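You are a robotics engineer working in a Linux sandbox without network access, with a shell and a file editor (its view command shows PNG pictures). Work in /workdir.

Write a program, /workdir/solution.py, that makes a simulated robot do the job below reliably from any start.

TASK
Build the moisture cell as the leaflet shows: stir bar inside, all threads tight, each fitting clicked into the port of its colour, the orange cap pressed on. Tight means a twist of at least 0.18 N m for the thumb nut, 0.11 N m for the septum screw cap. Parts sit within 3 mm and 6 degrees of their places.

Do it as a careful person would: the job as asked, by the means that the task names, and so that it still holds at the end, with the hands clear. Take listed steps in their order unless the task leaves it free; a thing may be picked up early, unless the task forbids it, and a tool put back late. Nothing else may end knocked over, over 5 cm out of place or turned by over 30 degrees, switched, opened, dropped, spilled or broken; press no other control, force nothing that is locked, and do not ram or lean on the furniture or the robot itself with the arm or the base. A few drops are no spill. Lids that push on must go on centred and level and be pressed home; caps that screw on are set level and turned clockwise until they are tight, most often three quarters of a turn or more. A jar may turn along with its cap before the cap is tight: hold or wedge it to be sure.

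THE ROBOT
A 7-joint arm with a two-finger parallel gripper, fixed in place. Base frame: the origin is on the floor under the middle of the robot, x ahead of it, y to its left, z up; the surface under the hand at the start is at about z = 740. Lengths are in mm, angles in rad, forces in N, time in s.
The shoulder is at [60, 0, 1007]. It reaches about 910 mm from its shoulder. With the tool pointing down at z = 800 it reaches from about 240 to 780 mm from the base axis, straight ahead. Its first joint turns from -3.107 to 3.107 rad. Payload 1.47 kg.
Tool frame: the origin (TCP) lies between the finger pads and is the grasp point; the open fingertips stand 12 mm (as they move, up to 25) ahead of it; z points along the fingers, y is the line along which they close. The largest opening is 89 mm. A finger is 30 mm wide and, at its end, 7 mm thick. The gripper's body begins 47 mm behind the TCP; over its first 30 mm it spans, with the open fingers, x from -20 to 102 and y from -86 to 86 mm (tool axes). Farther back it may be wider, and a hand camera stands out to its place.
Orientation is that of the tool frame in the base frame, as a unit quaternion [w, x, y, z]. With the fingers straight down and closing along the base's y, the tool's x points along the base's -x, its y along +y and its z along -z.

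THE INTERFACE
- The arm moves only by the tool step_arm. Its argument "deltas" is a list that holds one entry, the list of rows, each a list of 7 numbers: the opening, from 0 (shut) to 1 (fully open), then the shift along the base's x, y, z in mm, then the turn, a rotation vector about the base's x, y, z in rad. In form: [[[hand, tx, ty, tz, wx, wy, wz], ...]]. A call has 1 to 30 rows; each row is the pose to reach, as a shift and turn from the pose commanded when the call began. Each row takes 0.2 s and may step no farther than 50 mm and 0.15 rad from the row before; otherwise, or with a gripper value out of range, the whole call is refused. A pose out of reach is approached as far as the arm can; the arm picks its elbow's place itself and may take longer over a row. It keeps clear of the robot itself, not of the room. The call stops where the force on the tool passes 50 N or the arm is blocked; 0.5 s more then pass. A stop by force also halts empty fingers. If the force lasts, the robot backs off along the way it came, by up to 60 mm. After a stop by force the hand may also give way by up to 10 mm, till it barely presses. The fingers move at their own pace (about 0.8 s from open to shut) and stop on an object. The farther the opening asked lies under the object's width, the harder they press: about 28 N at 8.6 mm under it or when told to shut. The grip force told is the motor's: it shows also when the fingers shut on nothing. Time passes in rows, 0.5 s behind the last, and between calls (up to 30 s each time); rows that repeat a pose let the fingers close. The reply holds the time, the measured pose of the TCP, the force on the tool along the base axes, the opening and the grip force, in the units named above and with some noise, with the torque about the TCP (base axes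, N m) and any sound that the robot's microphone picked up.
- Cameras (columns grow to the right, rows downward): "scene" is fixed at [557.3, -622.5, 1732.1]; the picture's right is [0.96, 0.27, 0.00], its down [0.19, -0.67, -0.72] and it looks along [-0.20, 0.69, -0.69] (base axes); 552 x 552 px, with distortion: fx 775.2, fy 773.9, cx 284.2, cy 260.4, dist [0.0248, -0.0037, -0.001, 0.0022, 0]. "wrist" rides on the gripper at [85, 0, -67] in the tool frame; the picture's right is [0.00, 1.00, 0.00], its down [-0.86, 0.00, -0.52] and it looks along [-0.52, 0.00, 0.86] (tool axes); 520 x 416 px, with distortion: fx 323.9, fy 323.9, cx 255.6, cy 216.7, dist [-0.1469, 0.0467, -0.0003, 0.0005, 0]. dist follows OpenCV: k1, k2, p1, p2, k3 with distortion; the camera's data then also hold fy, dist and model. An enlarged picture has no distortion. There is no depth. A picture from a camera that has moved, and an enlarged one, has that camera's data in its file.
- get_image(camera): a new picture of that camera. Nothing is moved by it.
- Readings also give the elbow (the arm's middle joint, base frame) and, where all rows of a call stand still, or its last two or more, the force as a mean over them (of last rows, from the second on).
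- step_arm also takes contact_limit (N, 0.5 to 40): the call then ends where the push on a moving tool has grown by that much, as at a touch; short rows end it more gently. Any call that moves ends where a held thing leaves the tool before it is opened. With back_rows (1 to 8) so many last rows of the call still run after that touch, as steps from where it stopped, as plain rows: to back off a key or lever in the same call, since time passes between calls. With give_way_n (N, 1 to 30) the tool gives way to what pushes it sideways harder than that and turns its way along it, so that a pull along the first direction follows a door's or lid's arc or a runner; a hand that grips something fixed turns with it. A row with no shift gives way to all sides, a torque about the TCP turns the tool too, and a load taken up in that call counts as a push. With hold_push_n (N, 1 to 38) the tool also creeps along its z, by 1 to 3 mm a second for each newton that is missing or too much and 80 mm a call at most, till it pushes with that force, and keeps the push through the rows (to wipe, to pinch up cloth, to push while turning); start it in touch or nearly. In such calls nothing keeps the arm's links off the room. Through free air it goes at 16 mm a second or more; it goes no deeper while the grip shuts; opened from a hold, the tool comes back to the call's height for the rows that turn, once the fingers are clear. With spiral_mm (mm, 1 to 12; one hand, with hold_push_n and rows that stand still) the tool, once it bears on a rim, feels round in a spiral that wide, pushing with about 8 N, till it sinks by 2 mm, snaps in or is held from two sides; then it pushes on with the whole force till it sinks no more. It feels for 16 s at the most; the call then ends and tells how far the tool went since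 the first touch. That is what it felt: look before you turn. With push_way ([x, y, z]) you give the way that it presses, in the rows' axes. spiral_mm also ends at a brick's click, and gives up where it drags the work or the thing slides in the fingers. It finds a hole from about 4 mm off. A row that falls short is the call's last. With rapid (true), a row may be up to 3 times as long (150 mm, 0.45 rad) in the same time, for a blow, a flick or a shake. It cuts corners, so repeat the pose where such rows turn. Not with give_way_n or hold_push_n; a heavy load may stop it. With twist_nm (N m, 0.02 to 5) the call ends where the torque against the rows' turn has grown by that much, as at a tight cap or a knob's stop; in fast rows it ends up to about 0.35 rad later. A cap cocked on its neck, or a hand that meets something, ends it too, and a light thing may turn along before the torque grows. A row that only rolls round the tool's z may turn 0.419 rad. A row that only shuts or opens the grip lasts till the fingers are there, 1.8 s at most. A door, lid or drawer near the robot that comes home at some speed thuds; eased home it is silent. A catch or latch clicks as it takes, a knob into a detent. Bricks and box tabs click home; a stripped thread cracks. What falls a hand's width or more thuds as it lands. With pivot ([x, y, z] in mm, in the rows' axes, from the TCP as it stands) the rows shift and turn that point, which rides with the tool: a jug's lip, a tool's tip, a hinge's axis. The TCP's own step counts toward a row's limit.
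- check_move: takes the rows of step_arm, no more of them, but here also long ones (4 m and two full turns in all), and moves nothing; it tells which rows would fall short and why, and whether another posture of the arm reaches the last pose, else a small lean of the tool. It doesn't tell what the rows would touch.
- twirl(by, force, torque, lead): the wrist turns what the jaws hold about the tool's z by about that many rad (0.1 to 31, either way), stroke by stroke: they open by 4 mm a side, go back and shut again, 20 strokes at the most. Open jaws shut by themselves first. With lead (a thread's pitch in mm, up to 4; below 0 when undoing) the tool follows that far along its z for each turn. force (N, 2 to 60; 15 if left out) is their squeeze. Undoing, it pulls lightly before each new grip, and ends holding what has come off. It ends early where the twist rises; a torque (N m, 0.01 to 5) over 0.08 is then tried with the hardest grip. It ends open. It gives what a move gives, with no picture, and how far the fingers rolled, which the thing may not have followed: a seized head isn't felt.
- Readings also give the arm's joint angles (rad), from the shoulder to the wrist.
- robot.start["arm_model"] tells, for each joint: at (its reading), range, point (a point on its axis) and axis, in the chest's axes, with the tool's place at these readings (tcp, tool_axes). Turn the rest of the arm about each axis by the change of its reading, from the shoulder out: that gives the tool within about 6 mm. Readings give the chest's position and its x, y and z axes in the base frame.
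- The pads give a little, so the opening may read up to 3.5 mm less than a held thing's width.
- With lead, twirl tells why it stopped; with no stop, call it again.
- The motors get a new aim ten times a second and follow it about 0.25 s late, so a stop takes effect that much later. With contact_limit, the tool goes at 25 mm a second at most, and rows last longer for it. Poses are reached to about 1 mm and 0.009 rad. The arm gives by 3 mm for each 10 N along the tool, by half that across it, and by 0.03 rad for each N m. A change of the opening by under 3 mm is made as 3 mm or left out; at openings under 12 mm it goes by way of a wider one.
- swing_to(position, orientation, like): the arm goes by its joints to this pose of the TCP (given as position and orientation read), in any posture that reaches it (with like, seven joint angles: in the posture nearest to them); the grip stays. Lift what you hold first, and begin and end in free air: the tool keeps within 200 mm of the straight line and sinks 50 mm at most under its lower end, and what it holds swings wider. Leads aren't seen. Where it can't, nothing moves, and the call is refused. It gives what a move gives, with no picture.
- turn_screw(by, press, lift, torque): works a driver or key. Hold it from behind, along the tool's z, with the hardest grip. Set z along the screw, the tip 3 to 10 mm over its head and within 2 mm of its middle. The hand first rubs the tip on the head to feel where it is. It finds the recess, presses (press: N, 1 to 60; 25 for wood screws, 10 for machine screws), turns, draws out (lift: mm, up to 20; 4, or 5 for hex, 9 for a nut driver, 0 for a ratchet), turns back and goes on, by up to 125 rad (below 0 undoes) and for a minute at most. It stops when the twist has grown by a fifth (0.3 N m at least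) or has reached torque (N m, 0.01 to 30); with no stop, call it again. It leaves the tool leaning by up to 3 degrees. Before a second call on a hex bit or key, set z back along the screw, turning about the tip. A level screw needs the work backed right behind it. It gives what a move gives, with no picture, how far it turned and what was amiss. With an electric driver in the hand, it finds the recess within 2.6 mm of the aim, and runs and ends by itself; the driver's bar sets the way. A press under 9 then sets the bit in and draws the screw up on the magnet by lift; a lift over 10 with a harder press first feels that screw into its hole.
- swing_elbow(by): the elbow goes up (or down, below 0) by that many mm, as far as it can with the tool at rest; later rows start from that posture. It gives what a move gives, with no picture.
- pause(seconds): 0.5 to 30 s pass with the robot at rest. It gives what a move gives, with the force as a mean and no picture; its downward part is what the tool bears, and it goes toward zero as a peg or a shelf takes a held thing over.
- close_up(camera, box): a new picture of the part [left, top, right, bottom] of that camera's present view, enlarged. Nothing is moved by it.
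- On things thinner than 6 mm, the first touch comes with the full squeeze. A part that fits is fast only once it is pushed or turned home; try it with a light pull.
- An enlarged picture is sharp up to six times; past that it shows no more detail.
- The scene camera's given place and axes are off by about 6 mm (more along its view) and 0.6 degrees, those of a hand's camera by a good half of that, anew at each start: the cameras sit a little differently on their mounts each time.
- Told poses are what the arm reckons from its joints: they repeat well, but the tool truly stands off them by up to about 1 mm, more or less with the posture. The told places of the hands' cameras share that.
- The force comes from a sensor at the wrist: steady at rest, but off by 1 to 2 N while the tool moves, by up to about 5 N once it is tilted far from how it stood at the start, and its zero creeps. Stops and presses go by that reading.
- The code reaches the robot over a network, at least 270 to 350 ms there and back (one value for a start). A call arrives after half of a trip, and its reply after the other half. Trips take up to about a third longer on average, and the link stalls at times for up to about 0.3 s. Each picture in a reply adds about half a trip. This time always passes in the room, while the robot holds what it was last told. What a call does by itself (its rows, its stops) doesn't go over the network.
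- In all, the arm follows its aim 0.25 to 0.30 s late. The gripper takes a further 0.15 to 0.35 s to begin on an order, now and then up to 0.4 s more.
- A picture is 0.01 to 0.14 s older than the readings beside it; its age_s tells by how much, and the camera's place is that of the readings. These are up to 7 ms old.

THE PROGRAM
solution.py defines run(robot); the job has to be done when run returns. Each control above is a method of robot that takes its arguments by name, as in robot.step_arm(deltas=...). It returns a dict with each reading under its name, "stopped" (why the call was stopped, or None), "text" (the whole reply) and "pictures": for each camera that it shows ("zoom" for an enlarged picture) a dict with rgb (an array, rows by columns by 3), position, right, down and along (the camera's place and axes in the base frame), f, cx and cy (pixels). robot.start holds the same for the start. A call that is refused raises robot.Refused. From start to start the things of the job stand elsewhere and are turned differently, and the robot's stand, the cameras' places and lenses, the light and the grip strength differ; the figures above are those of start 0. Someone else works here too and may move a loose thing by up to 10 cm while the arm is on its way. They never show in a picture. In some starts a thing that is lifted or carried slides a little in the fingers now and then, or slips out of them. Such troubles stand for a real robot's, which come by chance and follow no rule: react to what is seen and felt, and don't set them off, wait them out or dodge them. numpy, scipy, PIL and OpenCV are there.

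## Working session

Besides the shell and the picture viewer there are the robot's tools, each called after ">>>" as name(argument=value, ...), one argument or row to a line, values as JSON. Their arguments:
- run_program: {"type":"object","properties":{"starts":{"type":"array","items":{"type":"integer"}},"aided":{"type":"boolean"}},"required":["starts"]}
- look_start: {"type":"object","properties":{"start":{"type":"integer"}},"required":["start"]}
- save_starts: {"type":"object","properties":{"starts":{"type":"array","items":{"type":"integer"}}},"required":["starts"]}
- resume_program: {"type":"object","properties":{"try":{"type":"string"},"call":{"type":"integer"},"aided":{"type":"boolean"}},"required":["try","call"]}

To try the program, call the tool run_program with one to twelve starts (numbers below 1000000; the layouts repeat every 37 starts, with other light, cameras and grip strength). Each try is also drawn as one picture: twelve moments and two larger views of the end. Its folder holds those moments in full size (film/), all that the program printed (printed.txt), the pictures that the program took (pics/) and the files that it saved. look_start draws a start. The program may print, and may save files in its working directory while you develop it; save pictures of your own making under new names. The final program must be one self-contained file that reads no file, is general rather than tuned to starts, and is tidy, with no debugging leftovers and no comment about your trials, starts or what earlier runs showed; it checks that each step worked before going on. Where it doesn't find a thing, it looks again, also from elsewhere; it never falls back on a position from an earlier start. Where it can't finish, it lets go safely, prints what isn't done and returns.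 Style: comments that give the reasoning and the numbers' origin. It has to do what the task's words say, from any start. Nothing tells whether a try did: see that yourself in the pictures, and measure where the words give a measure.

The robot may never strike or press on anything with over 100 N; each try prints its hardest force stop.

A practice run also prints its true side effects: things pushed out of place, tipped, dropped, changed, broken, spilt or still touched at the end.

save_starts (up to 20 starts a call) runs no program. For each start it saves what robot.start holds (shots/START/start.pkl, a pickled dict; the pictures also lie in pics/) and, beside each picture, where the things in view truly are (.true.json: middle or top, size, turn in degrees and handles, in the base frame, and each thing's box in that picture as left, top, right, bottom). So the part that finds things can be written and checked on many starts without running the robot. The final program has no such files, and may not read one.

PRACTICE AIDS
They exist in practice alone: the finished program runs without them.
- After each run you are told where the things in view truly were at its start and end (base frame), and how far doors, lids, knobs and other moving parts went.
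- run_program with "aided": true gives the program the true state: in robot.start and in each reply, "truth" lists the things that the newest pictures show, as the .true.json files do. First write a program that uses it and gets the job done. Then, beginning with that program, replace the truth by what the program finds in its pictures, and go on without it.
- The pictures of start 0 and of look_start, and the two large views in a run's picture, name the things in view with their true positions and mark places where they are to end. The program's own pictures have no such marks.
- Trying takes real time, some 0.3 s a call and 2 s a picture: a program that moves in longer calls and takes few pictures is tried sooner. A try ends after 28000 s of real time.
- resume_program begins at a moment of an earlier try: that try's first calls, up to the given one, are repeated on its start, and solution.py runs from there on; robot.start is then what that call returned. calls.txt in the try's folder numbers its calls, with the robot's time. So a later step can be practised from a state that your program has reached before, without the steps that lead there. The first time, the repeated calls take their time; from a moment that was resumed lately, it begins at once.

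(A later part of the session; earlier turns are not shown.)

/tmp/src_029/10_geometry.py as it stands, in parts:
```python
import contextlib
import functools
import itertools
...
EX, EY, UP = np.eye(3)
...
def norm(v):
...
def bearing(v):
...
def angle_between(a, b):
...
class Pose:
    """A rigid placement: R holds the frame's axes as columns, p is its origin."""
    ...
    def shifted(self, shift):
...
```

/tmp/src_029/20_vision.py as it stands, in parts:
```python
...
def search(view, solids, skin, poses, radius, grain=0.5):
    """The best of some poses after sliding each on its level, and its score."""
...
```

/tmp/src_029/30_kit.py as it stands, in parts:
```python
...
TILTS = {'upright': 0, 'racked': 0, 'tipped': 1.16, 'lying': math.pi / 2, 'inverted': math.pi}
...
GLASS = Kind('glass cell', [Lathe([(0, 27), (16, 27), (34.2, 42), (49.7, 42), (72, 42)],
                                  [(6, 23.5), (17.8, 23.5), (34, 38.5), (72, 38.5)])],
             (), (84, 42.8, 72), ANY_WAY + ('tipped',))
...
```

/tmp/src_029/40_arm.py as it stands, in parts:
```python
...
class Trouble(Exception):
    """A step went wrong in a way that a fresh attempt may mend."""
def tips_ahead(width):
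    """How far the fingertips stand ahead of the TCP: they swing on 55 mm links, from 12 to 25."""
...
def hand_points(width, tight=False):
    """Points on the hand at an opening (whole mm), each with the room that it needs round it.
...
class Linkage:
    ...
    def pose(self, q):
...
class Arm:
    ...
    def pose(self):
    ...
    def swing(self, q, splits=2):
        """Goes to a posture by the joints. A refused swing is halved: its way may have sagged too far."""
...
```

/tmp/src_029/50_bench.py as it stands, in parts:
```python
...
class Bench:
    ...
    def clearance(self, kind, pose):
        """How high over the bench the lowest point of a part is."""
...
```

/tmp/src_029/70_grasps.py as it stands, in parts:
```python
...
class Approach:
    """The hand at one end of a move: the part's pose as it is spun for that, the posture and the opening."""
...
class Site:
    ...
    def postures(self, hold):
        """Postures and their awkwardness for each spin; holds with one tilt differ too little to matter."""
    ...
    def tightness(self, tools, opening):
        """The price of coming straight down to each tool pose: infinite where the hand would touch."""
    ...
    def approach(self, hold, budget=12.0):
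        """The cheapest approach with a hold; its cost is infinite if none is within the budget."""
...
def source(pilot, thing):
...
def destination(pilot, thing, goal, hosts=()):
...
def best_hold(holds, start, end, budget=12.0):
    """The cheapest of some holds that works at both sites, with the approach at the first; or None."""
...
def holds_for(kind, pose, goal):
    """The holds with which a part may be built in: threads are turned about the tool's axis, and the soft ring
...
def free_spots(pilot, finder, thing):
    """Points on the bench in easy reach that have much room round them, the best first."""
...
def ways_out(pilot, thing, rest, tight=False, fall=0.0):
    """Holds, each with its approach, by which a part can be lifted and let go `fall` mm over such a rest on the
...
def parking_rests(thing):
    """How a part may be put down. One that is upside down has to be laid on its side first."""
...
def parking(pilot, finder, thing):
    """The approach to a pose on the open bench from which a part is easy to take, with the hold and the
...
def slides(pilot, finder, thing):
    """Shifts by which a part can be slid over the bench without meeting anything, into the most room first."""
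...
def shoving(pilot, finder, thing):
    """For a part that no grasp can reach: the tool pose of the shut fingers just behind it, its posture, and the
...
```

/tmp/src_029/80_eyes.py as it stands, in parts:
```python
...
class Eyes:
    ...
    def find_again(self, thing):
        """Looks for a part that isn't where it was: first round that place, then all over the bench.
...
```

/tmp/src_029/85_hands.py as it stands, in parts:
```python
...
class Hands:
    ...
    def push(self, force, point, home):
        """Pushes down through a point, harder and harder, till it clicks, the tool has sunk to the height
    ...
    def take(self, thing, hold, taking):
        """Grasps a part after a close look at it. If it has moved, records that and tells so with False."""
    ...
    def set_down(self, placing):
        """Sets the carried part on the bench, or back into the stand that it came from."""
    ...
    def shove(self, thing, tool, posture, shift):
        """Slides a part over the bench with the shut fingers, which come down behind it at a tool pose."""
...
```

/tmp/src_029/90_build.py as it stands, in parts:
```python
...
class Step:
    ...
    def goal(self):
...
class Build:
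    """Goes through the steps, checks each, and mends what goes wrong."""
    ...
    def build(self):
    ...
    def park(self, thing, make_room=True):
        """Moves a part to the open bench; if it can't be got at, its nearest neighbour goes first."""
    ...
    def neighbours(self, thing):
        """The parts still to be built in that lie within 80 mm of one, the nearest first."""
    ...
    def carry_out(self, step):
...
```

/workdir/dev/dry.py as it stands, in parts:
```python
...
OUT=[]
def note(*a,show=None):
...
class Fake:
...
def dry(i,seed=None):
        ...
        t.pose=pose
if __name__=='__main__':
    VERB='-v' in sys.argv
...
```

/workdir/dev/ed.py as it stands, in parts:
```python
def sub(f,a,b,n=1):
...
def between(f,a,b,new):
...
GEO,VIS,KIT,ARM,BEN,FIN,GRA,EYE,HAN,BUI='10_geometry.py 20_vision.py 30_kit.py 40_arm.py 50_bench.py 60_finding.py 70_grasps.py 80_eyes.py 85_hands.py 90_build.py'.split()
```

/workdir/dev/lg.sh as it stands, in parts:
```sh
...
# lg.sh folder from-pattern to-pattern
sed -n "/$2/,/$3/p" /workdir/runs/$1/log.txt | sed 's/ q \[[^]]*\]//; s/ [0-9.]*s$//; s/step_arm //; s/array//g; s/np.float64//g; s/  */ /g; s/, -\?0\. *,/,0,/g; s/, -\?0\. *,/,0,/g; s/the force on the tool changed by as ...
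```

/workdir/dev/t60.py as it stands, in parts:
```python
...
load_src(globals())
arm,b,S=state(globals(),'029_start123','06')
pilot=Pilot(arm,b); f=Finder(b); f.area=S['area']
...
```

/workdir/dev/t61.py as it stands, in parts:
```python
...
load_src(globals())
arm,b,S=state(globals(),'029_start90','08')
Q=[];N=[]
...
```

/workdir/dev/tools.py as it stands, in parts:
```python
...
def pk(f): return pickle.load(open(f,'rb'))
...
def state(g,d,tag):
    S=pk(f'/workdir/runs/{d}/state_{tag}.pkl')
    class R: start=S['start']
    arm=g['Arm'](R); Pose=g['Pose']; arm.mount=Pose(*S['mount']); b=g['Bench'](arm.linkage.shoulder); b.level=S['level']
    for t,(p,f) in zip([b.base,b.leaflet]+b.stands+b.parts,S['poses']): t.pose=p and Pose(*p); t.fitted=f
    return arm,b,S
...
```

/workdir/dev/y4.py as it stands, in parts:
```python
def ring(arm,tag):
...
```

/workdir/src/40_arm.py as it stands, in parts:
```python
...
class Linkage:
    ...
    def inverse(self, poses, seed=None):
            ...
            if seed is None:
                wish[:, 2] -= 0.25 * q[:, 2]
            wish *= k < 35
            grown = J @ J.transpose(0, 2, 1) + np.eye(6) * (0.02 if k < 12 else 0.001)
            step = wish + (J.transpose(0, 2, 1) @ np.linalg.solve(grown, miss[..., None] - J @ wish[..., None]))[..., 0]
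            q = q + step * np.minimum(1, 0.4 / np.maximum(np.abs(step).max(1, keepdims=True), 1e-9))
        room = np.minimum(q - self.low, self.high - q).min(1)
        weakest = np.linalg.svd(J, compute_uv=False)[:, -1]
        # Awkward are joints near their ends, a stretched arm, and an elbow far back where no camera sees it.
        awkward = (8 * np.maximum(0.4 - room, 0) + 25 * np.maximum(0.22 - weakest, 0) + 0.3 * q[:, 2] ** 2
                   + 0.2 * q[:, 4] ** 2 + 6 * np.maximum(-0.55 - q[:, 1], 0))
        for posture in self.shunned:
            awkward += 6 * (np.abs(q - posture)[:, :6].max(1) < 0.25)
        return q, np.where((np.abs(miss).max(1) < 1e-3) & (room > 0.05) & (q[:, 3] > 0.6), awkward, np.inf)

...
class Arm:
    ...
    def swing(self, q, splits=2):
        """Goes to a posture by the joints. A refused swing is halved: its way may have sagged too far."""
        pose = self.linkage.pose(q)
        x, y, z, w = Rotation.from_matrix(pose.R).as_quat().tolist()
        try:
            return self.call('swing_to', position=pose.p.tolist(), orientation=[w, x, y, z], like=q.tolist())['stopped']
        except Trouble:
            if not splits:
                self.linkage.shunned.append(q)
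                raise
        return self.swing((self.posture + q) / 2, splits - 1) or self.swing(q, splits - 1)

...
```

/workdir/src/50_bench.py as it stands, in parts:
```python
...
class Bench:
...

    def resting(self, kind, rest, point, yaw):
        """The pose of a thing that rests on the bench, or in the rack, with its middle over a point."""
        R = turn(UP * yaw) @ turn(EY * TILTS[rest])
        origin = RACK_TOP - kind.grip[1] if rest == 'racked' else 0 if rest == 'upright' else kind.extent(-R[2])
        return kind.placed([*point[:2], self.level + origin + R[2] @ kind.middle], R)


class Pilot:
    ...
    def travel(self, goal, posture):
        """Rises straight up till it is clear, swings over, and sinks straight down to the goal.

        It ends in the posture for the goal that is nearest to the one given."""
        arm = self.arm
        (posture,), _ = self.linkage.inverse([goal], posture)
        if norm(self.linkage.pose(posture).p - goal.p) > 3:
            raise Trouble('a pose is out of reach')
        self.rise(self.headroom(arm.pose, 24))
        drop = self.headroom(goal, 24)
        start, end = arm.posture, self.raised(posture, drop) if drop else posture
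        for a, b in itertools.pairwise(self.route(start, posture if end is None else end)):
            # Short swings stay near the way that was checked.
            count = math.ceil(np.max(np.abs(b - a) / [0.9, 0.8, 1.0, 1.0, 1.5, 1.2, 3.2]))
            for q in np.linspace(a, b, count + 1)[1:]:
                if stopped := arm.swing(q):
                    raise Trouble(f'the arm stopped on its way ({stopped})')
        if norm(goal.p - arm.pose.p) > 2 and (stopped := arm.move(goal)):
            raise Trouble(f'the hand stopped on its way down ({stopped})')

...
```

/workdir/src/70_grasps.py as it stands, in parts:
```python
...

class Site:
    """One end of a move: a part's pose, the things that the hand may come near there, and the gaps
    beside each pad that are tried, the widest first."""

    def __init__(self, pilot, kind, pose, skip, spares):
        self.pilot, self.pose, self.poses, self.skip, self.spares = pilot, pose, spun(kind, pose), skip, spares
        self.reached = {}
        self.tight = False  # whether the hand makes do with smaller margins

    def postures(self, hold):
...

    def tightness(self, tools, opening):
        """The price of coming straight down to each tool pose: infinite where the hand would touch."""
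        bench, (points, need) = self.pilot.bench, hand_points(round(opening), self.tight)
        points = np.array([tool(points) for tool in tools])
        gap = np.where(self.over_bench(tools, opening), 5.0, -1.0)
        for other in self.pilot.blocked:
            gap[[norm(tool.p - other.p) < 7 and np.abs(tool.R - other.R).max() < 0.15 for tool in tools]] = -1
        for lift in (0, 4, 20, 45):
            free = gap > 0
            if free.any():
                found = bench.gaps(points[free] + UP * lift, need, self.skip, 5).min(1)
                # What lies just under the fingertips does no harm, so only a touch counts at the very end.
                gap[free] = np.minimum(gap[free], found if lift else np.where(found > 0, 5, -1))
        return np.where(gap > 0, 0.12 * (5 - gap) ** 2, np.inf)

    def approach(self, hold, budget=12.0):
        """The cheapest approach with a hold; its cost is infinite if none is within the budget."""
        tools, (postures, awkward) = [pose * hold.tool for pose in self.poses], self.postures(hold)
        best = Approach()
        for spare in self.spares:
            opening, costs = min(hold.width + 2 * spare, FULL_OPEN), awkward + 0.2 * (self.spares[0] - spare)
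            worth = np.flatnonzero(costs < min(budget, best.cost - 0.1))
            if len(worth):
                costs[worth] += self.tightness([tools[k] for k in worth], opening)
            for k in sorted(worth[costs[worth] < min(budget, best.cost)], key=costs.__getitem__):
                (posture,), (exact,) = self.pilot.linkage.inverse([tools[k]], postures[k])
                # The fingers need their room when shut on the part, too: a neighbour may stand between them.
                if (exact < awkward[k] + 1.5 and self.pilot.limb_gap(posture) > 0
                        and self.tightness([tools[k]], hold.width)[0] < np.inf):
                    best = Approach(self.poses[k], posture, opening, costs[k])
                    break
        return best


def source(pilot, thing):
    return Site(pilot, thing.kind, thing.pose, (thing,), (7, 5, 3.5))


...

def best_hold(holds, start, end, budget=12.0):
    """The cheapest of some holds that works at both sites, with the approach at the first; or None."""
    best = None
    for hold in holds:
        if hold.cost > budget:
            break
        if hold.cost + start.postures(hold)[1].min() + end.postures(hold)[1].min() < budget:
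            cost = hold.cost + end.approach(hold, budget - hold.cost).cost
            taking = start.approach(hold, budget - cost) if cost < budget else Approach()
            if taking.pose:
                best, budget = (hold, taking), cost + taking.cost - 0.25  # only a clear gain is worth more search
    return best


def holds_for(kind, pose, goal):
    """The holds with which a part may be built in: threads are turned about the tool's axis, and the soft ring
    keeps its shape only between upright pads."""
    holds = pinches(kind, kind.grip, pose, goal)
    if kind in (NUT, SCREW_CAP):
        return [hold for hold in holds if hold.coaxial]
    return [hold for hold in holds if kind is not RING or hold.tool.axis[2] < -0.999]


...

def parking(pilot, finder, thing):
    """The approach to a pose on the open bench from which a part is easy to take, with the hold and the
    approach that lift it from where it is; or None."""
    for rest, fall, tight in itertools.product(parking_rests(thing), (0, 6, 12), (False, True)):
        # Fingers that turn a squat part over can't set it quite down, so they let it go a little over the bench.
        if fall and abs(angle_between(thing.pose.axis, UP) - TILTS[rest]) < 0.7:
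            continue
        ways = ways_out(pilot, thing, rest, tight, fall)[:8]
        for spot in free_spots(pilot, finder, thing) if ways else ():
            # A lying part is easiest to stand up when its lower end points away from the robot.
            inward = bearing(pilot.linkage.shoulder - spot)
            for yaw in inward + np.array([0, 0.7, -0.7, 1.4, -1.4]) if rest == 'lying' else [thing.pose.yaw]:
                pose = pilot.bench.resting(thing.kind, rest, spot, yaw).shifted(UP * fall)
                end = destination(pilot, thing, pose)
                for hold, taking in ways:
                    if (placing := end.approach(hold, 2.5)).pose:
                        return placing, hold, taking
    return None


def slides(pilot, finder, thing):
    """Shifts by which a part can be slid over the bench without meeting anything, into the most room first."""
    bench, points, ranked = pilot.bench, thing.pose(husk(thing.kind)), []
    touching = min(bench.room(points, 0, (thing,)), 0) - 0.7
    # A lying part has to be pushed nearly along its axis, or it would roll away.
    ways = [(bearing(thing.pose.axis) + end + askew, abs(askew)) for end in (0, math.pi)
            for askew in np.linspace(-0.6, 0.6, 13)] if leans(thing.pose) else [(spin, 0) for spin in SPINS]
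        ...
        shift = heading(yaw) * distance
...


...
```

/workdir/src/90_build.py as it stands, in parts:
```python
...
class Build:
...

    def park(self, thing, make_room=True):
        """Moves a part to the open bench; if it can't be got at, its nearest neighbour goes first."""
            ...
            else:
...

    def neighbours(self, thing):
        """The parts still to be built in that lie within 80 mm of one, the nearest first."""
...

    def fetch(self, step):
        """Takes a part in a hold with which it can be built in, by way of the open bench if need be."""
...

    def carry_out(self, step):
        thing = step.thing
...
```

```bash
cd /workdir/dev; head -20 ../src/10_geometry.py; cat > _e.py <<'E'
from ed import *
sub(GEO,"import contextlib\n","import collections\nimport contextlib\n")
sub(GRA,'''class Site:
''','''Move = collections.namedtuple('Move', 'hold taking placing')  # a hold, and its approaches at both ends


class Site:
''')
sub(GRA,'''    def tightness(self, tools, opening):
        """The price of coming straight down to each tool pose: infinite where the hand would touch."""
        bench, (points, need) = self.pilot.bench, hand_points(round(opening), self.tight)
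        points = np.array([tool(points) for tool in tools])
''','''    def tightness(self, tools, opening, margins=True):
        """The price of coming straight down to each tool pose: infinite where the hand would touch."""
        bench, (points, need) = self.pilot.bench, hand_points(round(opening), self.tight)
        points, need = np.array([tool(points) for tool in tools]), need * margins
''')
sub(GRA,"and self.tightness([tools[k]], hold.width)[0] < np.inf):","and self.tightness([tools[k]], hold.width, margins=False)[0] < np.inf):")
sub(GRA,'''def source(pilot, thing):
    return Site(pilot, thing.kind, thing.pose, (thing,), (7, 5, 3.5))''','''def source(pilot, thing, pose=None):
    return Site(pilot, thing.kind, pose or thing.pose, (thing,), (7, 5, 3.5))''')
between(GRA,'def best_hold(','def holds_for(','''def best_move(holds, start, end, budget):
    """The cheapest move between two sites with one of some holds, or None."""
    best = None
    for hold in holds:
        if hold.cost > budget:
            break
        if hold.cost + start.postures(hold)[1].min() + end.postures(hold)[1].min() < budget:
            placing = end.approach(hold, budget - hold.cost)
            cost = hold.cost + placing.cost
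            taking = start.approach(hold, budget - cost) if cost < budget else Approach()
            if taking.pose:
                # Only a clear gain is worth more search.
                best, budget = Move(hold, taking, placing), cost + taking.cost - 0.25
    return best


''')
between(GRA,'def parking(','def slides(','''def parkings(pilot, finder, thing):
    """Moves that bring a part to the open bench, the best first."""
    for rest, fall, tight in itertools.product(parking_rests(thing), (0, 6, 12), (False, True)):
        # Fingers that turn a squat part over can't set it quite down, so they let it go a little over the bench.
        if fall and abs(angle_between(thing.pose.axis, UP) - TILTS[rest]) < 0.7:
            continue
        ways, found = ways_out(pilot, thing, rest, tight, fall)[:8], False
        for spot in free_spots(pilot, finder, thing) if ways else ():
            # A lying part is easiest to stand up when its lower end points away from the robot.
            inward = bearing(pilot.linkage.shoulder - spot)
            for yaw in inward + np.array([0, 0.7, -0.7, 1.4, -1.4]) if rest == 'lying' else [thing.pose.yaw]:
                end = destination(pilot, thing, pilot.bench.resting(thing.kind, rest, spot, yaw).shifted(UP * fall))
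                for hold, taking in ways:
                    if (placing := end.approach(hold, 2.5)).pose:
                        yield Move(hold, taking, placing)
                        found = True
                        break
        if found:
            return


''')
between(BUI,'    def park(','    def neighbours(','''    def park(self, thing, step=None, make_room=True):
        """Moves a part to the open bench; if it can't be got at, its nearest neighbour goes first."""
        note('park', thing.kind.name)
        self.seen.clear()
        for _ in range(6):
            if thing.pose is None:
                self.eyes.find_again(thing)
            if move := self.best_parking(thing, step):
                if self.hands.take(thing, move.hold, move.taking):
                    self.hands.set_down(move.placing)
                    thing.pose = self.bench.dropped(thing.kind, thing.pose)
                    return
            elif push := shoving(self.pilot, self.eyes.finder, thing):
                note('drag', push[0].p, push[0].axis, push[2])
                self.hands.shove(thing, *push)
            elif make_room and (neighbours := self.neighbours(thing)):
                self.park(neighbours[0], make_room=False)
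            else:
                break
        raise Trouble(f'the fingers can not get at the {thing.kind.name}')

    def best_parking(self, thing, step):
        """A move to the open bench; with a step given, one after which the part is easy to take for that step."""
        costs = {}
        for move in itertools.islice(parkings(self.pilot, self.eyes.finder, thing), 12 if step else 1):
            onward = step and self.way_in(step, self.bench.dropped(thing.kind, move.placing.pose))
            costs[move] = onward.hold.cost + onward.taking.cost + onward.placing.cost if onward else math.inf
            if onward and onward.taking.cost < 0.8:
                break
        return min(costs, key=costs.get, default=None)

''')
between(BUI,'    def fetch(','    def carry_out(','''    def way_in(self, step, pose, last_resort=False):
        """The best move that takes a step's part from a pose straight to its place, or None."""
        # The fingers go inside the glass, with the bar and with the ring.
        end = destination(self.pilot, step.thing, step.goal, (step.host,) if step.host.kind is GLASS else ())
        end.tight = last_resort
        return best_move(holds_for(step.thing.kind, pose, step.goal), source(self.pilot, step.thing, pose), end,
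                         16 if last_resort else 12)

    def fetch(self, step):
        """Takes a part in a hold with which it can be built in, by way of the open bench if need be.
        Gives the approach to its place."""
        thing, parked = step.thing, False
        for _ in range(5):
            if thing.pose is None:
                self.eyes.find_again(thing)
            if step.secures and step.secures not in self.seen and norm((thing.pose.p - step.goal.p)[:2]) > 30:
                self.carry_out(step.secures)
            move = self.way_in(step, thing.pose) or (self.way_in(step, thing.pose, True) if parked else None)
            note('plan', thing.kind.name, move and (move[0].cost, move[1].cost, move[2].cost, move[0].tool.axis, move[0].tool(UP * tips_ahead(move[0].width))))
            if move is None:
                self.park(thing, step)
                parked = True
            elif self.hands.take(thing, move.hold, move.taking):
                return move.placing
        raise Trouble(f'the {thing.kind.name} could not be taken')

''')
sub(BEN,'''    def resting(self''','''    def dropped(self, kind, pose):
        return pose.shifted(-UP * self.clearance(kind, pose))

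    def resting(self''')
sub(BEN,'''                if stopped := arm.swing(q):
                    raise Trouble(f'the arm stopped on its way ({stopped})')
''','''                try:
                    stopped = arm.swing(q)
                except Trouble:
                    self.linkage.shunned.append(posture)
                    raise
                if stopped:
                    raise Trouble(f'the arm stopped on its way ({stopped})')
''')
sub(ARM,'''            if not splits:
                self.linkage.shunned.append(q)
                raise
''','''            if not splits:
                raise
''')
sub(ARM,"awkward += 6 * (np.abs(q - posture)[:, :6].max(1) < 0.25)","awkward += 6 * (np.abs(q - posture)[:, :6].max(1) < 0.4)")
sub(ARM,'''        # Awkward are joints near their ends, a stretched arm, and an elbow far back where no camera sees it.
        awkward = (8 * np.maximum(0.4 - room, 0) + 25 * np.maximum(0.22 - weakest, 0) + 0.3 * q[:, 2] ** 2
                   + 0.2 * q[:, 4] ** 2 + 6 * np.maximum(-0.55 - q[:, 1], 0))
''','''        # Awkward are joints near their ends, a stretched arm, an elbow far back where no camera sees it,
        # and an arm folded up sideways, whose wrist comes near the upper arm.
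        awkward = (8 * np.maximum(0.4 - room, 0) + 25 * np.maximum(0.22 - weakest, 0) + 0.3 * q[:, 2] ** 2
                   + 0.2 * q[:, 4] ** 2 + 6 * np.maximum(-0.55 - q[:, 1], 0)
                   + 40 * np.maximum(np.abs(q[:, 2]) - 1.2, 0) * np.maximum(q[:, 3] - 2.6, 0))
''')
E
python _e.py; grep -n "clearance(" ../src/*.py | cut -c1-140; cat > t62.py <<'E'
from dry import *
def from_state(d,tag,k,edit=None):
    S=pk(f'/workdir/runs/{d}/state_{tag}.pkl'); r=Fake(S['start']); B=Build(r); r.B=B; r.snap=0; b=B.bench
    B.arm.mount=Pose(*S['mount']); b.level=S['level']; B.eyes.finder.area=S['area']
    for t,(p,f) in zip([b.base,b.leaflet]+b.stands+b.parts,S['poses']): t.pose=p and Pose(*p)
    for s in B.to_do[:k]: s.thing.pose=s.goal; B.seen.add(s)
    B.to_do=B.to_do[k:]; B.to_do[0].secures=None; B.eyes.get_bearings=lambda:None
    if edit: edit(B)
    OUT.clear(); t0=time.time()
    try: B.build(); res='ok'
    except Trouble as e: res='FAIL %s'%e
    print(d,res,'%.0fs'%(time.time()-t0),'; '.join(OUT))
import dry; dry.VERB=1
if __name__=='__main__':
    from_state('029_start123','06',6)
    from_state('029_start90','08',8)
    from_state('029_start127','08',8)
E
python t62.py
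```

```text
import contextlib
import functools
import itertools
import math

import cv2
import numpy as np
from scipy import linalg, ndimage
from scipy.spatial.transform import Rotation

EX, EY, UP = np.eye(3)


# ---------------------------------------------------------------- geometry

def unit(v):
    v = np.asarray(v, float)
    return v / np.maximum(np.linalg.norm(v, axis=-1, keepdims=True), 1e-12)


../src/50_bench.py:62:    def clearance(self, kind, pose):
../src/50_bench.py:67:        return pose.shifted(-UP * self.clearance(kind, pose))
../src/60_finding.py:241:        return (self.inside(middle) > -12 and bench.clearance(kind, pose) > -2.5 and bench.room(middle[None], 0, sk
../src/80_eyes.py:139:            if (other is not thing and other.pose and self.bench.clearance(other.kind, other.pose) < 1
029_start123 ok 23s septum 6.6+1.6; sepcap 0.9+0.0; dryube 3.2+2.5; siedge 2.0+0.0; oracap 0.7+0.0; dostip 2.3+0.0; HIT load/glass cell in dosing tip -10.3; HIT hand/septum screw cap in dosing tip -0.3; eleode 2.3+0.0; HIT load/glass cell in electrode -10.3; HIT hand/septum screw cap in electrode -0.3; porper 3.3+0.0; draube 3.2+0.0; HIT load/glass cell in drain tube -10.3
029_start90 ok 43s park drying tube; dryube 3.2+0.0; siedge 5.9+4.5; HIT hand/drying tube in sieve cartridge -1.1; oracap 0.9+0.0; dostip 2.3+0.0; HIT load/glass cell in dosing tip -10.3; HIT hand/septum screw cap in dosing tip -0.3; eleode 1.1+0.3; HIT load/glass cell in electrode -10.3; park port stopper; porper 3.0+0.0; draube 2.4+0.0; HIT load/glass cell in drain tube -10.3
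029_start127 ok 44s park drying tube; dryube 3.2+0.0; siedge 5.9+4.5; HIT hand/drying tube in sieve cartridge -1.1; oracap 1.1+0.0; dostip 2.3+0.0; HIT load/glass cell in dosing tip -10.3; HIT hand/septum screw cap in dosing tip -0.3; eleode 1.1+0.3; HIT load/glass cell in electrode -10.3; park port stopper; porper 3.0+0.0; draube 2.4+0.0; HIT load/glass cell in drain tube -10.3
```

```bash
cd /workdir/dev; grep "^# plan sieve" ../runs/02[189]*/log.txt | sed -e 's/np.float64//g' -e 's/array//g' -e 's/\([0-9]\.[0-9][0-9]\)[0-9]*/\1/g' | cut -c9-150; grep -A14 "^# plan sieve" ../runs/028_start90/log.txt | cut -c1-200 | head -40
```

```text
021_start1/log.txt:# plan sieve cartridge ((1.75), (1.08e-10), ([ 0.,  0., -1.]), ([ 0. ,  0. , 48.5]))
021_start12/log.txt:# plan sieve cartridge ((1.75), (3.39e-10), ([ 0.,  0., -1.]), ([ 0. ,  0. , 48.5]))
021_start15/log.txt:# plan sieve cartridge ((1.75), (3.14e-10), ([ 0.,  0., -1.]), ([ 0. ,  0. , 48.5]))
021_start18/log.txt:# plan sieve cartridge ((5.13), (0.21), ([ 1.,  0., -0.]), ([ 1. ,  0. , 62.5]))
021_start19/log.txt:# plan sieve cartridge ((3.23), (0.00), ([-0.2 ,  0.  , -0.98]), ([-3. ,  0. , 50.5]))
021_start37/log.txt:# plan sieve cartridge ((1.75), (1.04e-10), ([ 0.,  0., -1.]), ([ 0. ,  0. , 48.5]))
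021_start40/log.txt:# plan sieve cartridge ((1.75), (1.63e-10), ([ 0.,  0., -1.]), ([ 0. ,  0. , 48.5]))
021_start41/log.txt:# plan sieve cartridge ((1.75), (9.96e-10), ([ 0.,  0., -1.]), ([ 0. ,  0. , 48.5]))
021_start43/log.txt:# plan sieve cartridge ((1.75), (1.63e-10), ([ 0.,  0., -1.]), ([ 0. ,  0. , 48.5]))
021_start44/log.txt:# plan sieve cartridge ((1.75), (1.25), ([ 0.,  0., -1.]), ([ 0. ,  0. , 48.5]))
021_start47/log.txt:# plan sieve cartridge ((1.75), (0.29), ([ 0.,  0., -1.]), ([ 0. ,  0. , 48.5]))
028_start74/log.txt:# plan sieve cartridge ((2.0), (3.92e-10), ([ 0.,  0., -1.]), ([ 0. ,  0. , 48.5]))
028_start76/log.txt:# plan sieve cartridge ((3.72), (0.00), ([-0.2 ,  0.  , -0.98]), ([-3. ,  0. , 50.5]))
028_start77/log.txt:# plan sieve cartridge ((2.0), (7.10e-11), ([ 0.,  0., -1.]), ([ 0. ,  0. , 48.5]))
028_start79/log.txt:# plan sieve cartridge ((5.13), (0.61), ([ 1.,  0., -0.]), ([ 5. ,  0. , 62.5]))
028_start80/log.txt:# plan sieve cartridge ((2.0), (4.92e-10), ([ 0.,  0., -1.]), ([ 0. ,  0. , 48.5]))
028_start82/log.txt:# plan sieve cartridge ((2.0), (2.52e-09), ([ 0.,  0., -1.]), ([ 0. ,  0. , 48.5]))
028_start83/log.txt:# plan sieve cartridge ((2.0), (1.04e-09), ([ 0.,  0., -1.]), ([ 0. ,  0. , 48.5]))
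028_start85/log.txt:# plan sieve cartridge ((2.0), (1.60e-09), ([ 0.,  0., -1.]), ([ 0. ,  0. , 48.5]))
028_start87/log.txt:# plan sieve cartridge ((2.0), (5.98e-11), ([ 0.,  0., -1.]), ([ 0. ,  0. , 48.5]))
028_start88/log.txt:# plan sieve cartridge ((2.0), (4.96e-09), ([ 0.,  0., -1.]), ([ 0. ,  0. , 48.5]))
028_start91/log.txt:# plan sieve cartridge ((2.0), (9.70e-10), ([ 0.,  0., -1.]), ([ 0. ,  0. , 48.5]))
029_start112/log.txt:# plan sieve cartridge ((2.0), (4.81e-11), ([ 0.,  0., -1.]), ([ 0. ,  0. , 48.5]))
029_start114/log.txt:# plan sieve cartridge ((2.0), (2.57e-10), ([ 0.,  0., -1.]), ([ 0. ,  0. , 48.5]))
029_start115/log.txt:# plan sieve cartridge ((2.0), (2.35e-10), ([ 0.,  0., -1.]), ([ 0. ,  0. , 48.5]))
029_start118/log.txt:# plan sieve cartridge ((2.0), (1.24), ([ 0.,  0., -1.]), ([ 0. ,  0. , 48.5]))
029_start121/log.txt:# plan sieve cartridge ((2.0), (0.25), ([ 0.,  0., -1.]), ([ 0. ,  0. , 48.5]))
029_start124/log.txt:# plan sieve cartridge ((2.0), (3.39e-10), ([ 0.,  0., -1.]), ([ 0. ,  0. , 48.5]))
029_start126/log.txt:# plan sieve cartridge ((2.0), (1.37e-09), ([ 0.,  0., -1.]), ([ 0. ,  0. , 48.5]))
029_start129/log.txt:# plan sieve cartridge ((5.88), (0.21), ([ 1.,  0., -0.]), ([ 2. ,  0. , 62.5]))
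029_start130/log.txt:# plan sieve cartridge ((3.70), (0.00), ([-0.2 ,  0.  , -0.98]), ([-8. ,  0. , 50.5]))
```

```bash
cd /workdir/dev; (for i in 0 2 4 6 8 12; do python graph.py $i; done > /tmp/graphA.txt 2>&1 &) ; (for i in 1 3 5 7 9 11 13; do python graph.py $i; done > /tmp/graphB.txt 2>&1 &); cd ..; grep -B16 -A3 "TROUBLE" runs/029_start130/log.txt | cut -c1-200 | head -50
```

```text
122 step_arm (6, array([  0.  ,  -0.  ,  -0.  , -14.55,   0.  ,   0.  ,   0.  ]), {'contact_limit': 4.0}) t 256.5 p [480.1, 376.9, 873.0] F [0.3, -0.7, 1.1] T [0.06, 0.02, 0.01] w 10.7 28.2 stopped in
# touch 5.42 [ 0.   -0.4   1.2   0.01 -0.02  0.  ]
123 step_arm (2, array([ 0.  , -1.21, -1.23, -5.2 ,  0.  ,  0.01, -0.  ]), {}) t 257.8 p [480.0, 377.6, 872.7] F [0.3, 0.4, 6.2] T [0.08, 0.13, 0.0] w 10.7 27.9 3.4s
124 step_arm (1, array([ 0.  , -0.55,  0.34, -1.21,  0.01,  0.  ,  0.  ]), {}) t 258.9 p [479.6, 378.1, 872.4] F [0.5, 0.8, 7.2] T [0.08, 0.16, 0.0] w 10.7 27.7 3.2s
# pushed 3.82 [ 0.2   1.1   7.3   0.03  0.12 -0.01] False
125 step_arm (2, array([ 0.  ,  1.51,  2.03,  6.69,  0.01, -0.  ,  0.  ]), {}) t 260.1 p [479.6, 377.7, 873.1] F [0.5, -0.8, 0.1] T [0.07, 0.04, 0.02] w 10.7 27.9 3.5s
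126 step_arm (2, array([0., 0., 0., 0., 0., 0., 0.]), {'hold_push_n': 8, 'spiral_mm': 3, 'push_way': [0, 0, -1]}) t 277.6 p [479.3, 380.5, 871.4] F [-0.21, 0.34, 7.64] T [0.08, 0.07, 0.05] w 10.7 27.8
127 step_arm (2, array([ 0.  ,  1.27,  2.06,  6.97,  0.01, -0.01,  0.  ]), {}) t 278.9 p [479.5, 380.1, 871.8] F [0.4, -0.7, 0.8] T [0.08, 0.06, 0.02] w 10.7 28.1 4.1s
# spiral 3.22 [ 0.1  -0.4   0.9   0.03  0.02  0.01] False
128 step_arm (3, array([ 0.  , -0.  , -0.  , -5.22,  0.  ,  0.  ,  0.  ]), {'contact_limit': 4.0}) t 280.6 p [479.5, 380.7, 871.7] F [0.1, -0.8, 1.3] T [0.1, 0.02, 0.0] w 10.7 27.8 stopped in row 3: t
# touch 3.12 [-0.2  -0.5   1.4   0.05 -0.02 -0.01]
129 step_arm (2, array([ 0.  , -1.31, -1.21, -5.23,  0.01,  0.01, -0.  ]), {}) t 281.9 p [479.4, 380.6, 871.5] F [0.4, 0.5, 6.4] T [0.1, -0.01, 0.0] w 10.7 28.2 3.2s
130 step_arm (1, array([ 0.  , -0.35,  0.47, -0.82,  0.01, -0.  ,  0.  ]), {}) t 282.9 p [479.5, 380.2, 871.5] F [0.3, 0.1, 7.9] T [0.01, 0.03, 0.02] w 10.7 28.0 2.9s
# pushed 1.92 [ 0.    0.4   8.   -0.04 -0.01  0.01] False
131 step_arm (2, array([ 0.  ,  1.81,  1.72,  7.24,  0.01, -0.01,  0.  ]), {}) t 284.2 p [479.2, 380.6, 872.1] F [0.1, -1.0, 0.3] T [0.08, 0.02, 0.01] w 10.7 27.8 3.7s
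132 step_arm (2, array([0. , 0. , 0. , 9.6, 0. , 0. , 0. ]), {'contact_limit': 6}) t 285.4 p [479.1, 380.9, 882.4] F [0.7, -0.2, 0.1] T [0.04, 0.09, 0.03] w 10.7 27.5 3.1s
# TROUBLE the seal ring does not go in
133 step_arm (2, array([0., 0., 0., 0., 0., 0., 0.]), {}) t 286.7 p [479.2, 380.9, 882.2] F [0.42, -0.32, -0.23] T [0.04, 0.06, 0.02] w 10.7 28.0 2.4s
134 step_arm (2, array([ 0.,  0.,  0., 45.,  0.,  0.,  0.]), {}) t 288.2 p [479.1, 380.9, 927.1] F [0.1, -0.5, -0.1] T [0.09, 0.01, 0.02] w 10.7 27.6 3.6s
135 swing_to {} t 289.6 p [479.1, 381.2, 998.0] F [0.5, -0.6, 0.1] T [0.09, 0.06, 0.03] w 10.7 27.5 q [0.602, 0.197, 0.103, 1.751, 0.112, 1.054, 0.677] dq 0.00 3.4s
```

```bash
cd /workdir; for s in 112 90 121 124 129; do echo == $s; grep -B6 -A4 -m1 "TROUBLE the fingers" runs/029_start$s/log.txt | cut -c1-190; done
```

```text
== 112
83 swing_to {} t 193.3 p [442.3, 556.0, 1013.8] F [-0.5, 0.0, 0.8] T [-0.02, -0.08, -0.02] w 88.8 0.0 q [0.934, 0.593, 0.005, 1.136, 0.099, 1.243, 2.599] dq 0.01 6.3s
84 swing_to {} t 194.6 p [470.8, 597.0, 875.1] F [-0.4, 0.0, 1.0] T [-0.03, -0.04, -0.02] w 88.8 0.1 q [0.937, 0.887, 0.005, 1.042, 0.108, 1.047, 2.58] dq 0.01 2.4s
85 close_up None
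# inspect glass cell [-1.29 -0.49  0.  ] 0.64 0.53
86 step_arm (2, array([  1.  ,  -0.18,   5.38, -30.53,   0.  ,  -0.  ,  -0.  ]), {}) t 196.4 p [471.0, 602.6, 843.8] F [-0.3, -0.5, 1.0] T [0.05, -0.04, -0.02] w 88.8 0.0 2.4s
87 step_arm (9, array([  1.  ,  -0.  ,  -0.  , -44.23,   0.  ,   0.  ,   0.  ]), {'contact_limit': 4.0}) t 198.5 p [471.9, 602.6, 825.9] F [-0.7, -0.6, 1.6] T [0.04, -0.01, -0.02] w 88.8 0.3
# TROUBLE the fingers met something on their way to the glass cell
# plan glass cell (np.float64(1.6422356043594777), np.float64(2.257163152957922e-05), array([ 0.2 ,  0.  , -0.98]), array([ 3. ,  0. , 46.8]))
88 step_arm (1, array([ 1.,  0.,  0., 15.,  0.,  0.,  0.]), {}) t 200.0 p [471.1, 602.2, 840.0] F [0.2, -0.1, 1.2] T [-0.02, 0.03, -0.01] w 88.8 0.0 2.6s
89 step_arm (2, array([1., 0., 0., 0., 0., 0., 0.]), {}) t 201.2 p [471.2, 602.4, 839.9] F [-0.43, 0.09, 0.57] T [-0.03, -0.04, -0.02] w 88.8 0.1 2.3s
90 step_arm (1, array([ 1.,  0.,  0., 15.,  0.,  0.,  0.]), {}) t 202.4 p [471.1, 602.5, 855.6] F [-0.3, 0.2, 1.1] T [-0.05, -0.04, -0.02] w 88.8 0.1 1.6s
== 90
215 step_arm (2, array([  0.43,   0.43,  -0.22, -30.29,   0.  ,   0.  ,   0.  ]), {}) t 680.7 p [301.6, 526.0, 815.8] F [-0.4, -0.2, 0.5] T [0.02, -0.04, 0.01] w 37.6 0.1 2.3s
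216 step_arm (1, array([ 0.43, -0.41,  0.01,  0.1 ,  0.  ,  0.  ,  0.  ]), {}) t 681.7 p [300.0, 526.1, 815.6] F [-0.6, 0.0, 0.4] T [0.0, -0.07, 0.01] w 37.6 0.0 1.7s
217 step_arm (9, array([  0.43,  -0.  ,  -0.  , -44.59,   0.  ,   0.  ,   0.  ]), {'contact_limit': 4.0}) t 684.4 p [300.3, 525.5, 770.5] F [-0.7, 0.0, 0.2] T [0.0, -0.09, 0.01] w 37.6 0.2 4
218 step_arm (1, array([0.43, 0.24, 0.26, 0.25, 0.  , 0.  , 0.  ]), {}) t 685.4 p [300.3, 525.6, 771.0] F [-0.7, 0.1, 0.3] T [-0.02, -0.09, 0.01] w 37.6 0.1 1.9s
219 step_arm (2, array([0.16, 0.  , 0.  , 0.  , 0.  , 0.  , 0.  ]), {}) t 687.0 p [301.1, 525.9, 771.1] F [-0.6, -0.05, 0.25] T [0.01, -0.07, 0.01] w 13.6 0.0 2.9s
220 step_arm (2, array([0.43, 0.  , 0.  , 0.  , 0.  , 0.  , 0.  ]), {}) t 688.9 p [301.1, 525.9, 771.1] F [-0.54, -0.1, 0.25] T [0.0, -0.06, 0.01] w 37.6 0.0 2.8s
# TROUBLE the fingers did not close on the septum screw cap
221 step_arm (3, array([ 0.43,  0.  ,  0.  , 75.  ,  0.  ,  0.  ,  0.  ]), {}) t 690.4 p [300.9, 525.8, 846.8] F [-0.5, 0.0, 0.1] T [0.0, -0.06, 0.0] w 37.6 0.1 2.1s
222 swing_to {} t 691.8 p [300.9, 525.9, 917.1] F [-0.5, 0.1, 0.4] T [-0.02, -0.07, 0.0] w 37.6 0.0 q [1.11, 0.405, 0.035, 1.653, -0.009, 1.084, 0.702] dq 0.01 1.9s
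223 swing_to {} t 693.6 p [485.5, 444.8, 988.7] F [-0.7, -0.1, 0.2] T [0.02, -0.1, 0.01] w 37.6 0.0 q [0.775, 0.641, -0.014, 1.066, 0.112, 1.548, 0.756] dq 0.01 2.1s
224 close_up None
== 121
# inspect glass cell [ 0.21 -0.28  0.  ] 0.52 0.39
31 step_arm (2, array([  1.  ,   0.12,   0.07, -30.25,  -0.  ,  -0.  ,  -0.  ]), {}) t 79.4 p [399.9, 443.0, 842.7] F [0.0, 0.2, 0.3] T [-0.03, 0.01, -0.01] w 88.8 0.0 3.5s
32 step_arm (9, array([  1.  ,  -0.  ,  -0.  , -44.25,   0.  ,   0.  ,   0.  ]), {'contact_limit': 4.0}) t 82.1 p [399.7, 443.0, 799.2] F [-0.3, -0.2, 0.1] T [0.03, -0.05, 0.0] w 88.8 0.1 5.
33 step_arm (1, array([ 1.  ,  0.33, -0.15, -0.  ,  0.  ,  0.  ,  0.  ]), {}) t 83.2 p [400.8, 442.7, 799.3] F [-0.2, 0.0, 0.1] T [-0.01, -0.02, -0.01] w 88.8 0.1 2.0s
34 step_arm (2, array([0.83, 0.  , 0.  , 0.  , 0.  , 0.  , 0.  ]), {}) t 84.8 p [400.7, 442.7, 799.2] F [-0.06, -0.14, 0.22] T [0.01, 0.03, -0.01] w 74.0 0.0 3.1s
35 step_arm (2, array([1., 0., 0., 0., 0., 0., 0.]), {}) t 86.5 p [400.7, 442.7, 799.2] F [-0.08, -0.19, 0.23] T [0.03, -0.03, -0.01] w 88.8 0.0 3.6s
# TROUBLE the fingers did not close on the glass cell
# plan glass cell (np.float64(0.5385185185185185), np.float64(1.2592468564859738e-10), array([ 0.,  0., -1.]), array([ 0. ,  0. , 44.8]))
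36 step_arm (2, array([ 1.,  0.,  0., 45.,  0.,  0.,  0.]), {}) t 87.9 p [400.2, 442.5, 843.9] F [-0.1, -0.2, -0.2] T [0.03, -0.02, 0.0] w 88.8 0.0 2.7s
37 step_arm (2, array([1., 0., 0., 0., 0., 0., 0.]), {}) t 89.2 p [400.3, 442.8, 843.9] F [-0.08, -0.2, 0.14] T [0.02, -0.01, 0.0] w 88.8 0.1 2.2s
38 step_arm (1, array([ 1.,  0.,  0., 15.,  0.,  0.,  0.]), {}) t 90.3 p [400.3, 442.6, 858.9] F [0.1, 0.0, 0.1] T [0.01, 0.0, -0.01] w 88.8 0.1 2.0s
== 124
# inspect lid [1.54 0.34 0.  ] 0.76 0.69
103 step_arm (2, array([  0.34,   1.3 ,  -0.01, -30.34,  -0.  ,  -0.  ,  -0.  ]), {}) t 212.6 p [244.5, 311.3, 813.6] F [-0.3, -0.1, 0.0] T [0.01, -0.05, 0.01] w 30.1 0.0 3.4s
104 step_arm (1, array([0.34, 0.47, 0.13, 0.18, 0.  , 0.  , 0.  ]), {}) t 213.8 p [245.6, 311.8, 814.7] F [-0.5, 0.1, 0.1] T [-0.01, -0.08, 0.0] w 30.1 0.0 1.7s
105 step_arm (7, array([  0.34,  -0.  ,  -0.  , -30.74,   0.  ,   0.  ,   0.  ]), {'contact_limit': 4.0}) t 216.0 p [245.7, 311.8, 783.7] F [-0.4, 0.0, 0.2] T [-0.02, -0.06, 0.0] w 30.1 0.0 
106 step_arm (2, array([0., 0., 0., 0., 0., 0., 0.]), {}) t 217.9 p [245.7, 311.7, 783.6] F [-0.4, 0.11, 0.1] T [-0.05, -0.04, 0.0] w 0.0 21.8 2.9s
107 step_arm (2, array([0.34, 0.  , 0.  , 0.  , 0.  , 0.  , 0.  ]), {}) t 219.8 p [245.7, 311.7, 783.6] F [-0.4, 0.12, 0.1] T [-0.01, -0.05, 0.01] w 30.1 0.0 2.6s
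# TROUBLE the fingers did not close on the lid
108 step_arm (2, array([ 0.34,  0.  ,  0.  , 45.  ,  0.  ,  0.  ,  0.  ]), {}) t 221.2 p [245.0, 311.2, 828.8] F [-0.3, -0.1, -0.3] T [0.01, -0.05, 0.0] w 30.1 0.0 2.6s
109 swing_to {} t 222.7 p [244.7, 311.8, 898.2] F [-0.2, 0.0, -0.2] T [-0.01, -0.04, 0.01] w 30.1 0.1 q [0.911, -0.272, 0.122, 2.532, 0.044, 0.876, 1.906] dq 0.01 2.2s
110 swing_to {} t 224.3 p [392.3, 335.9, 954.7] F [-0.3, 0.1, 0.2] T [-0.01, -0.07, 0.0] w 30.1 0.0 q [0.766, 0.003, -0.037, 2.084, 0.171, 1.035, 1.689] dq 0.04 2.2s
111 close_up None
== 129
225 close_up None
# inspect drying tube [-0.64  0.1   0.  ] 0.9 0.77
226 step_arm (2, array([  0.39,  -3.38,  11.34, -27.8 ,  -0.  ,  -0.  ,   0.01]), {}) t 776.6 p [565.9, -298.0, 800.6] F [0.1, 0.7, 0.4] T [-0.12, 0.0, 0.01] w 36.0 0.0 2.3s
227 step_arm (7, array([  0.39,  -0.  ,  -0.  , -30.  ,   0.  ,   0.  ,   0.  ]), {'contact_limit': 4.0}) t 778.9 p [566.0, -298.5, 770.3] F [0.3, 0.6, 0.3] T [-0.11, 0.04, 0.02] w 36.0 0.1 
228 step_arm (2, array([0., 0., 0., 0., 0., 0., 0.]), {}) t 780.8 p [566.0, -298.5, 770.5] F [0.2, 0.57, 0.33] T [-0.11, 0.02, 0.02] w 0.0 22.7 2.3s
229 step_arm (2, array([0.39, 0.  , 0.  , 0.  , 0.  , 0.  , 0.  ]), {}) t 782.7 p [566.0, -298.5, 770.5] F [0.2, 0.58, 0.37] T [-0.09, 0.02, 0.01] w 34.8 0.0 2.2s
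# TROUBLE the fingers did not close on the drying tube
# plan drying tube None
# park drying tube
230 step_arm (1, array([ 0.39,  0.  ,  0.  , 30.  ,  0.  ,  0.  ,  0.  ]), {}) t 801.4 p [565.7, -298.7, 801.4] F [0.3, 0.7, 0.5] T [-0.13, 0.04, 0.02] w 34.8 0.1 20.2s
231 step_arm (2, array([0.39, 0.  , 0.  , 0.  , 0.  , 0.  , 0.  ]), {}) t 802.9 p [565.6, -298.6, 800.9] F [0.3, 0.61, 0.49] T [-0.11, 0.04, 0.02] w 34.8 0.1 2.2s
```

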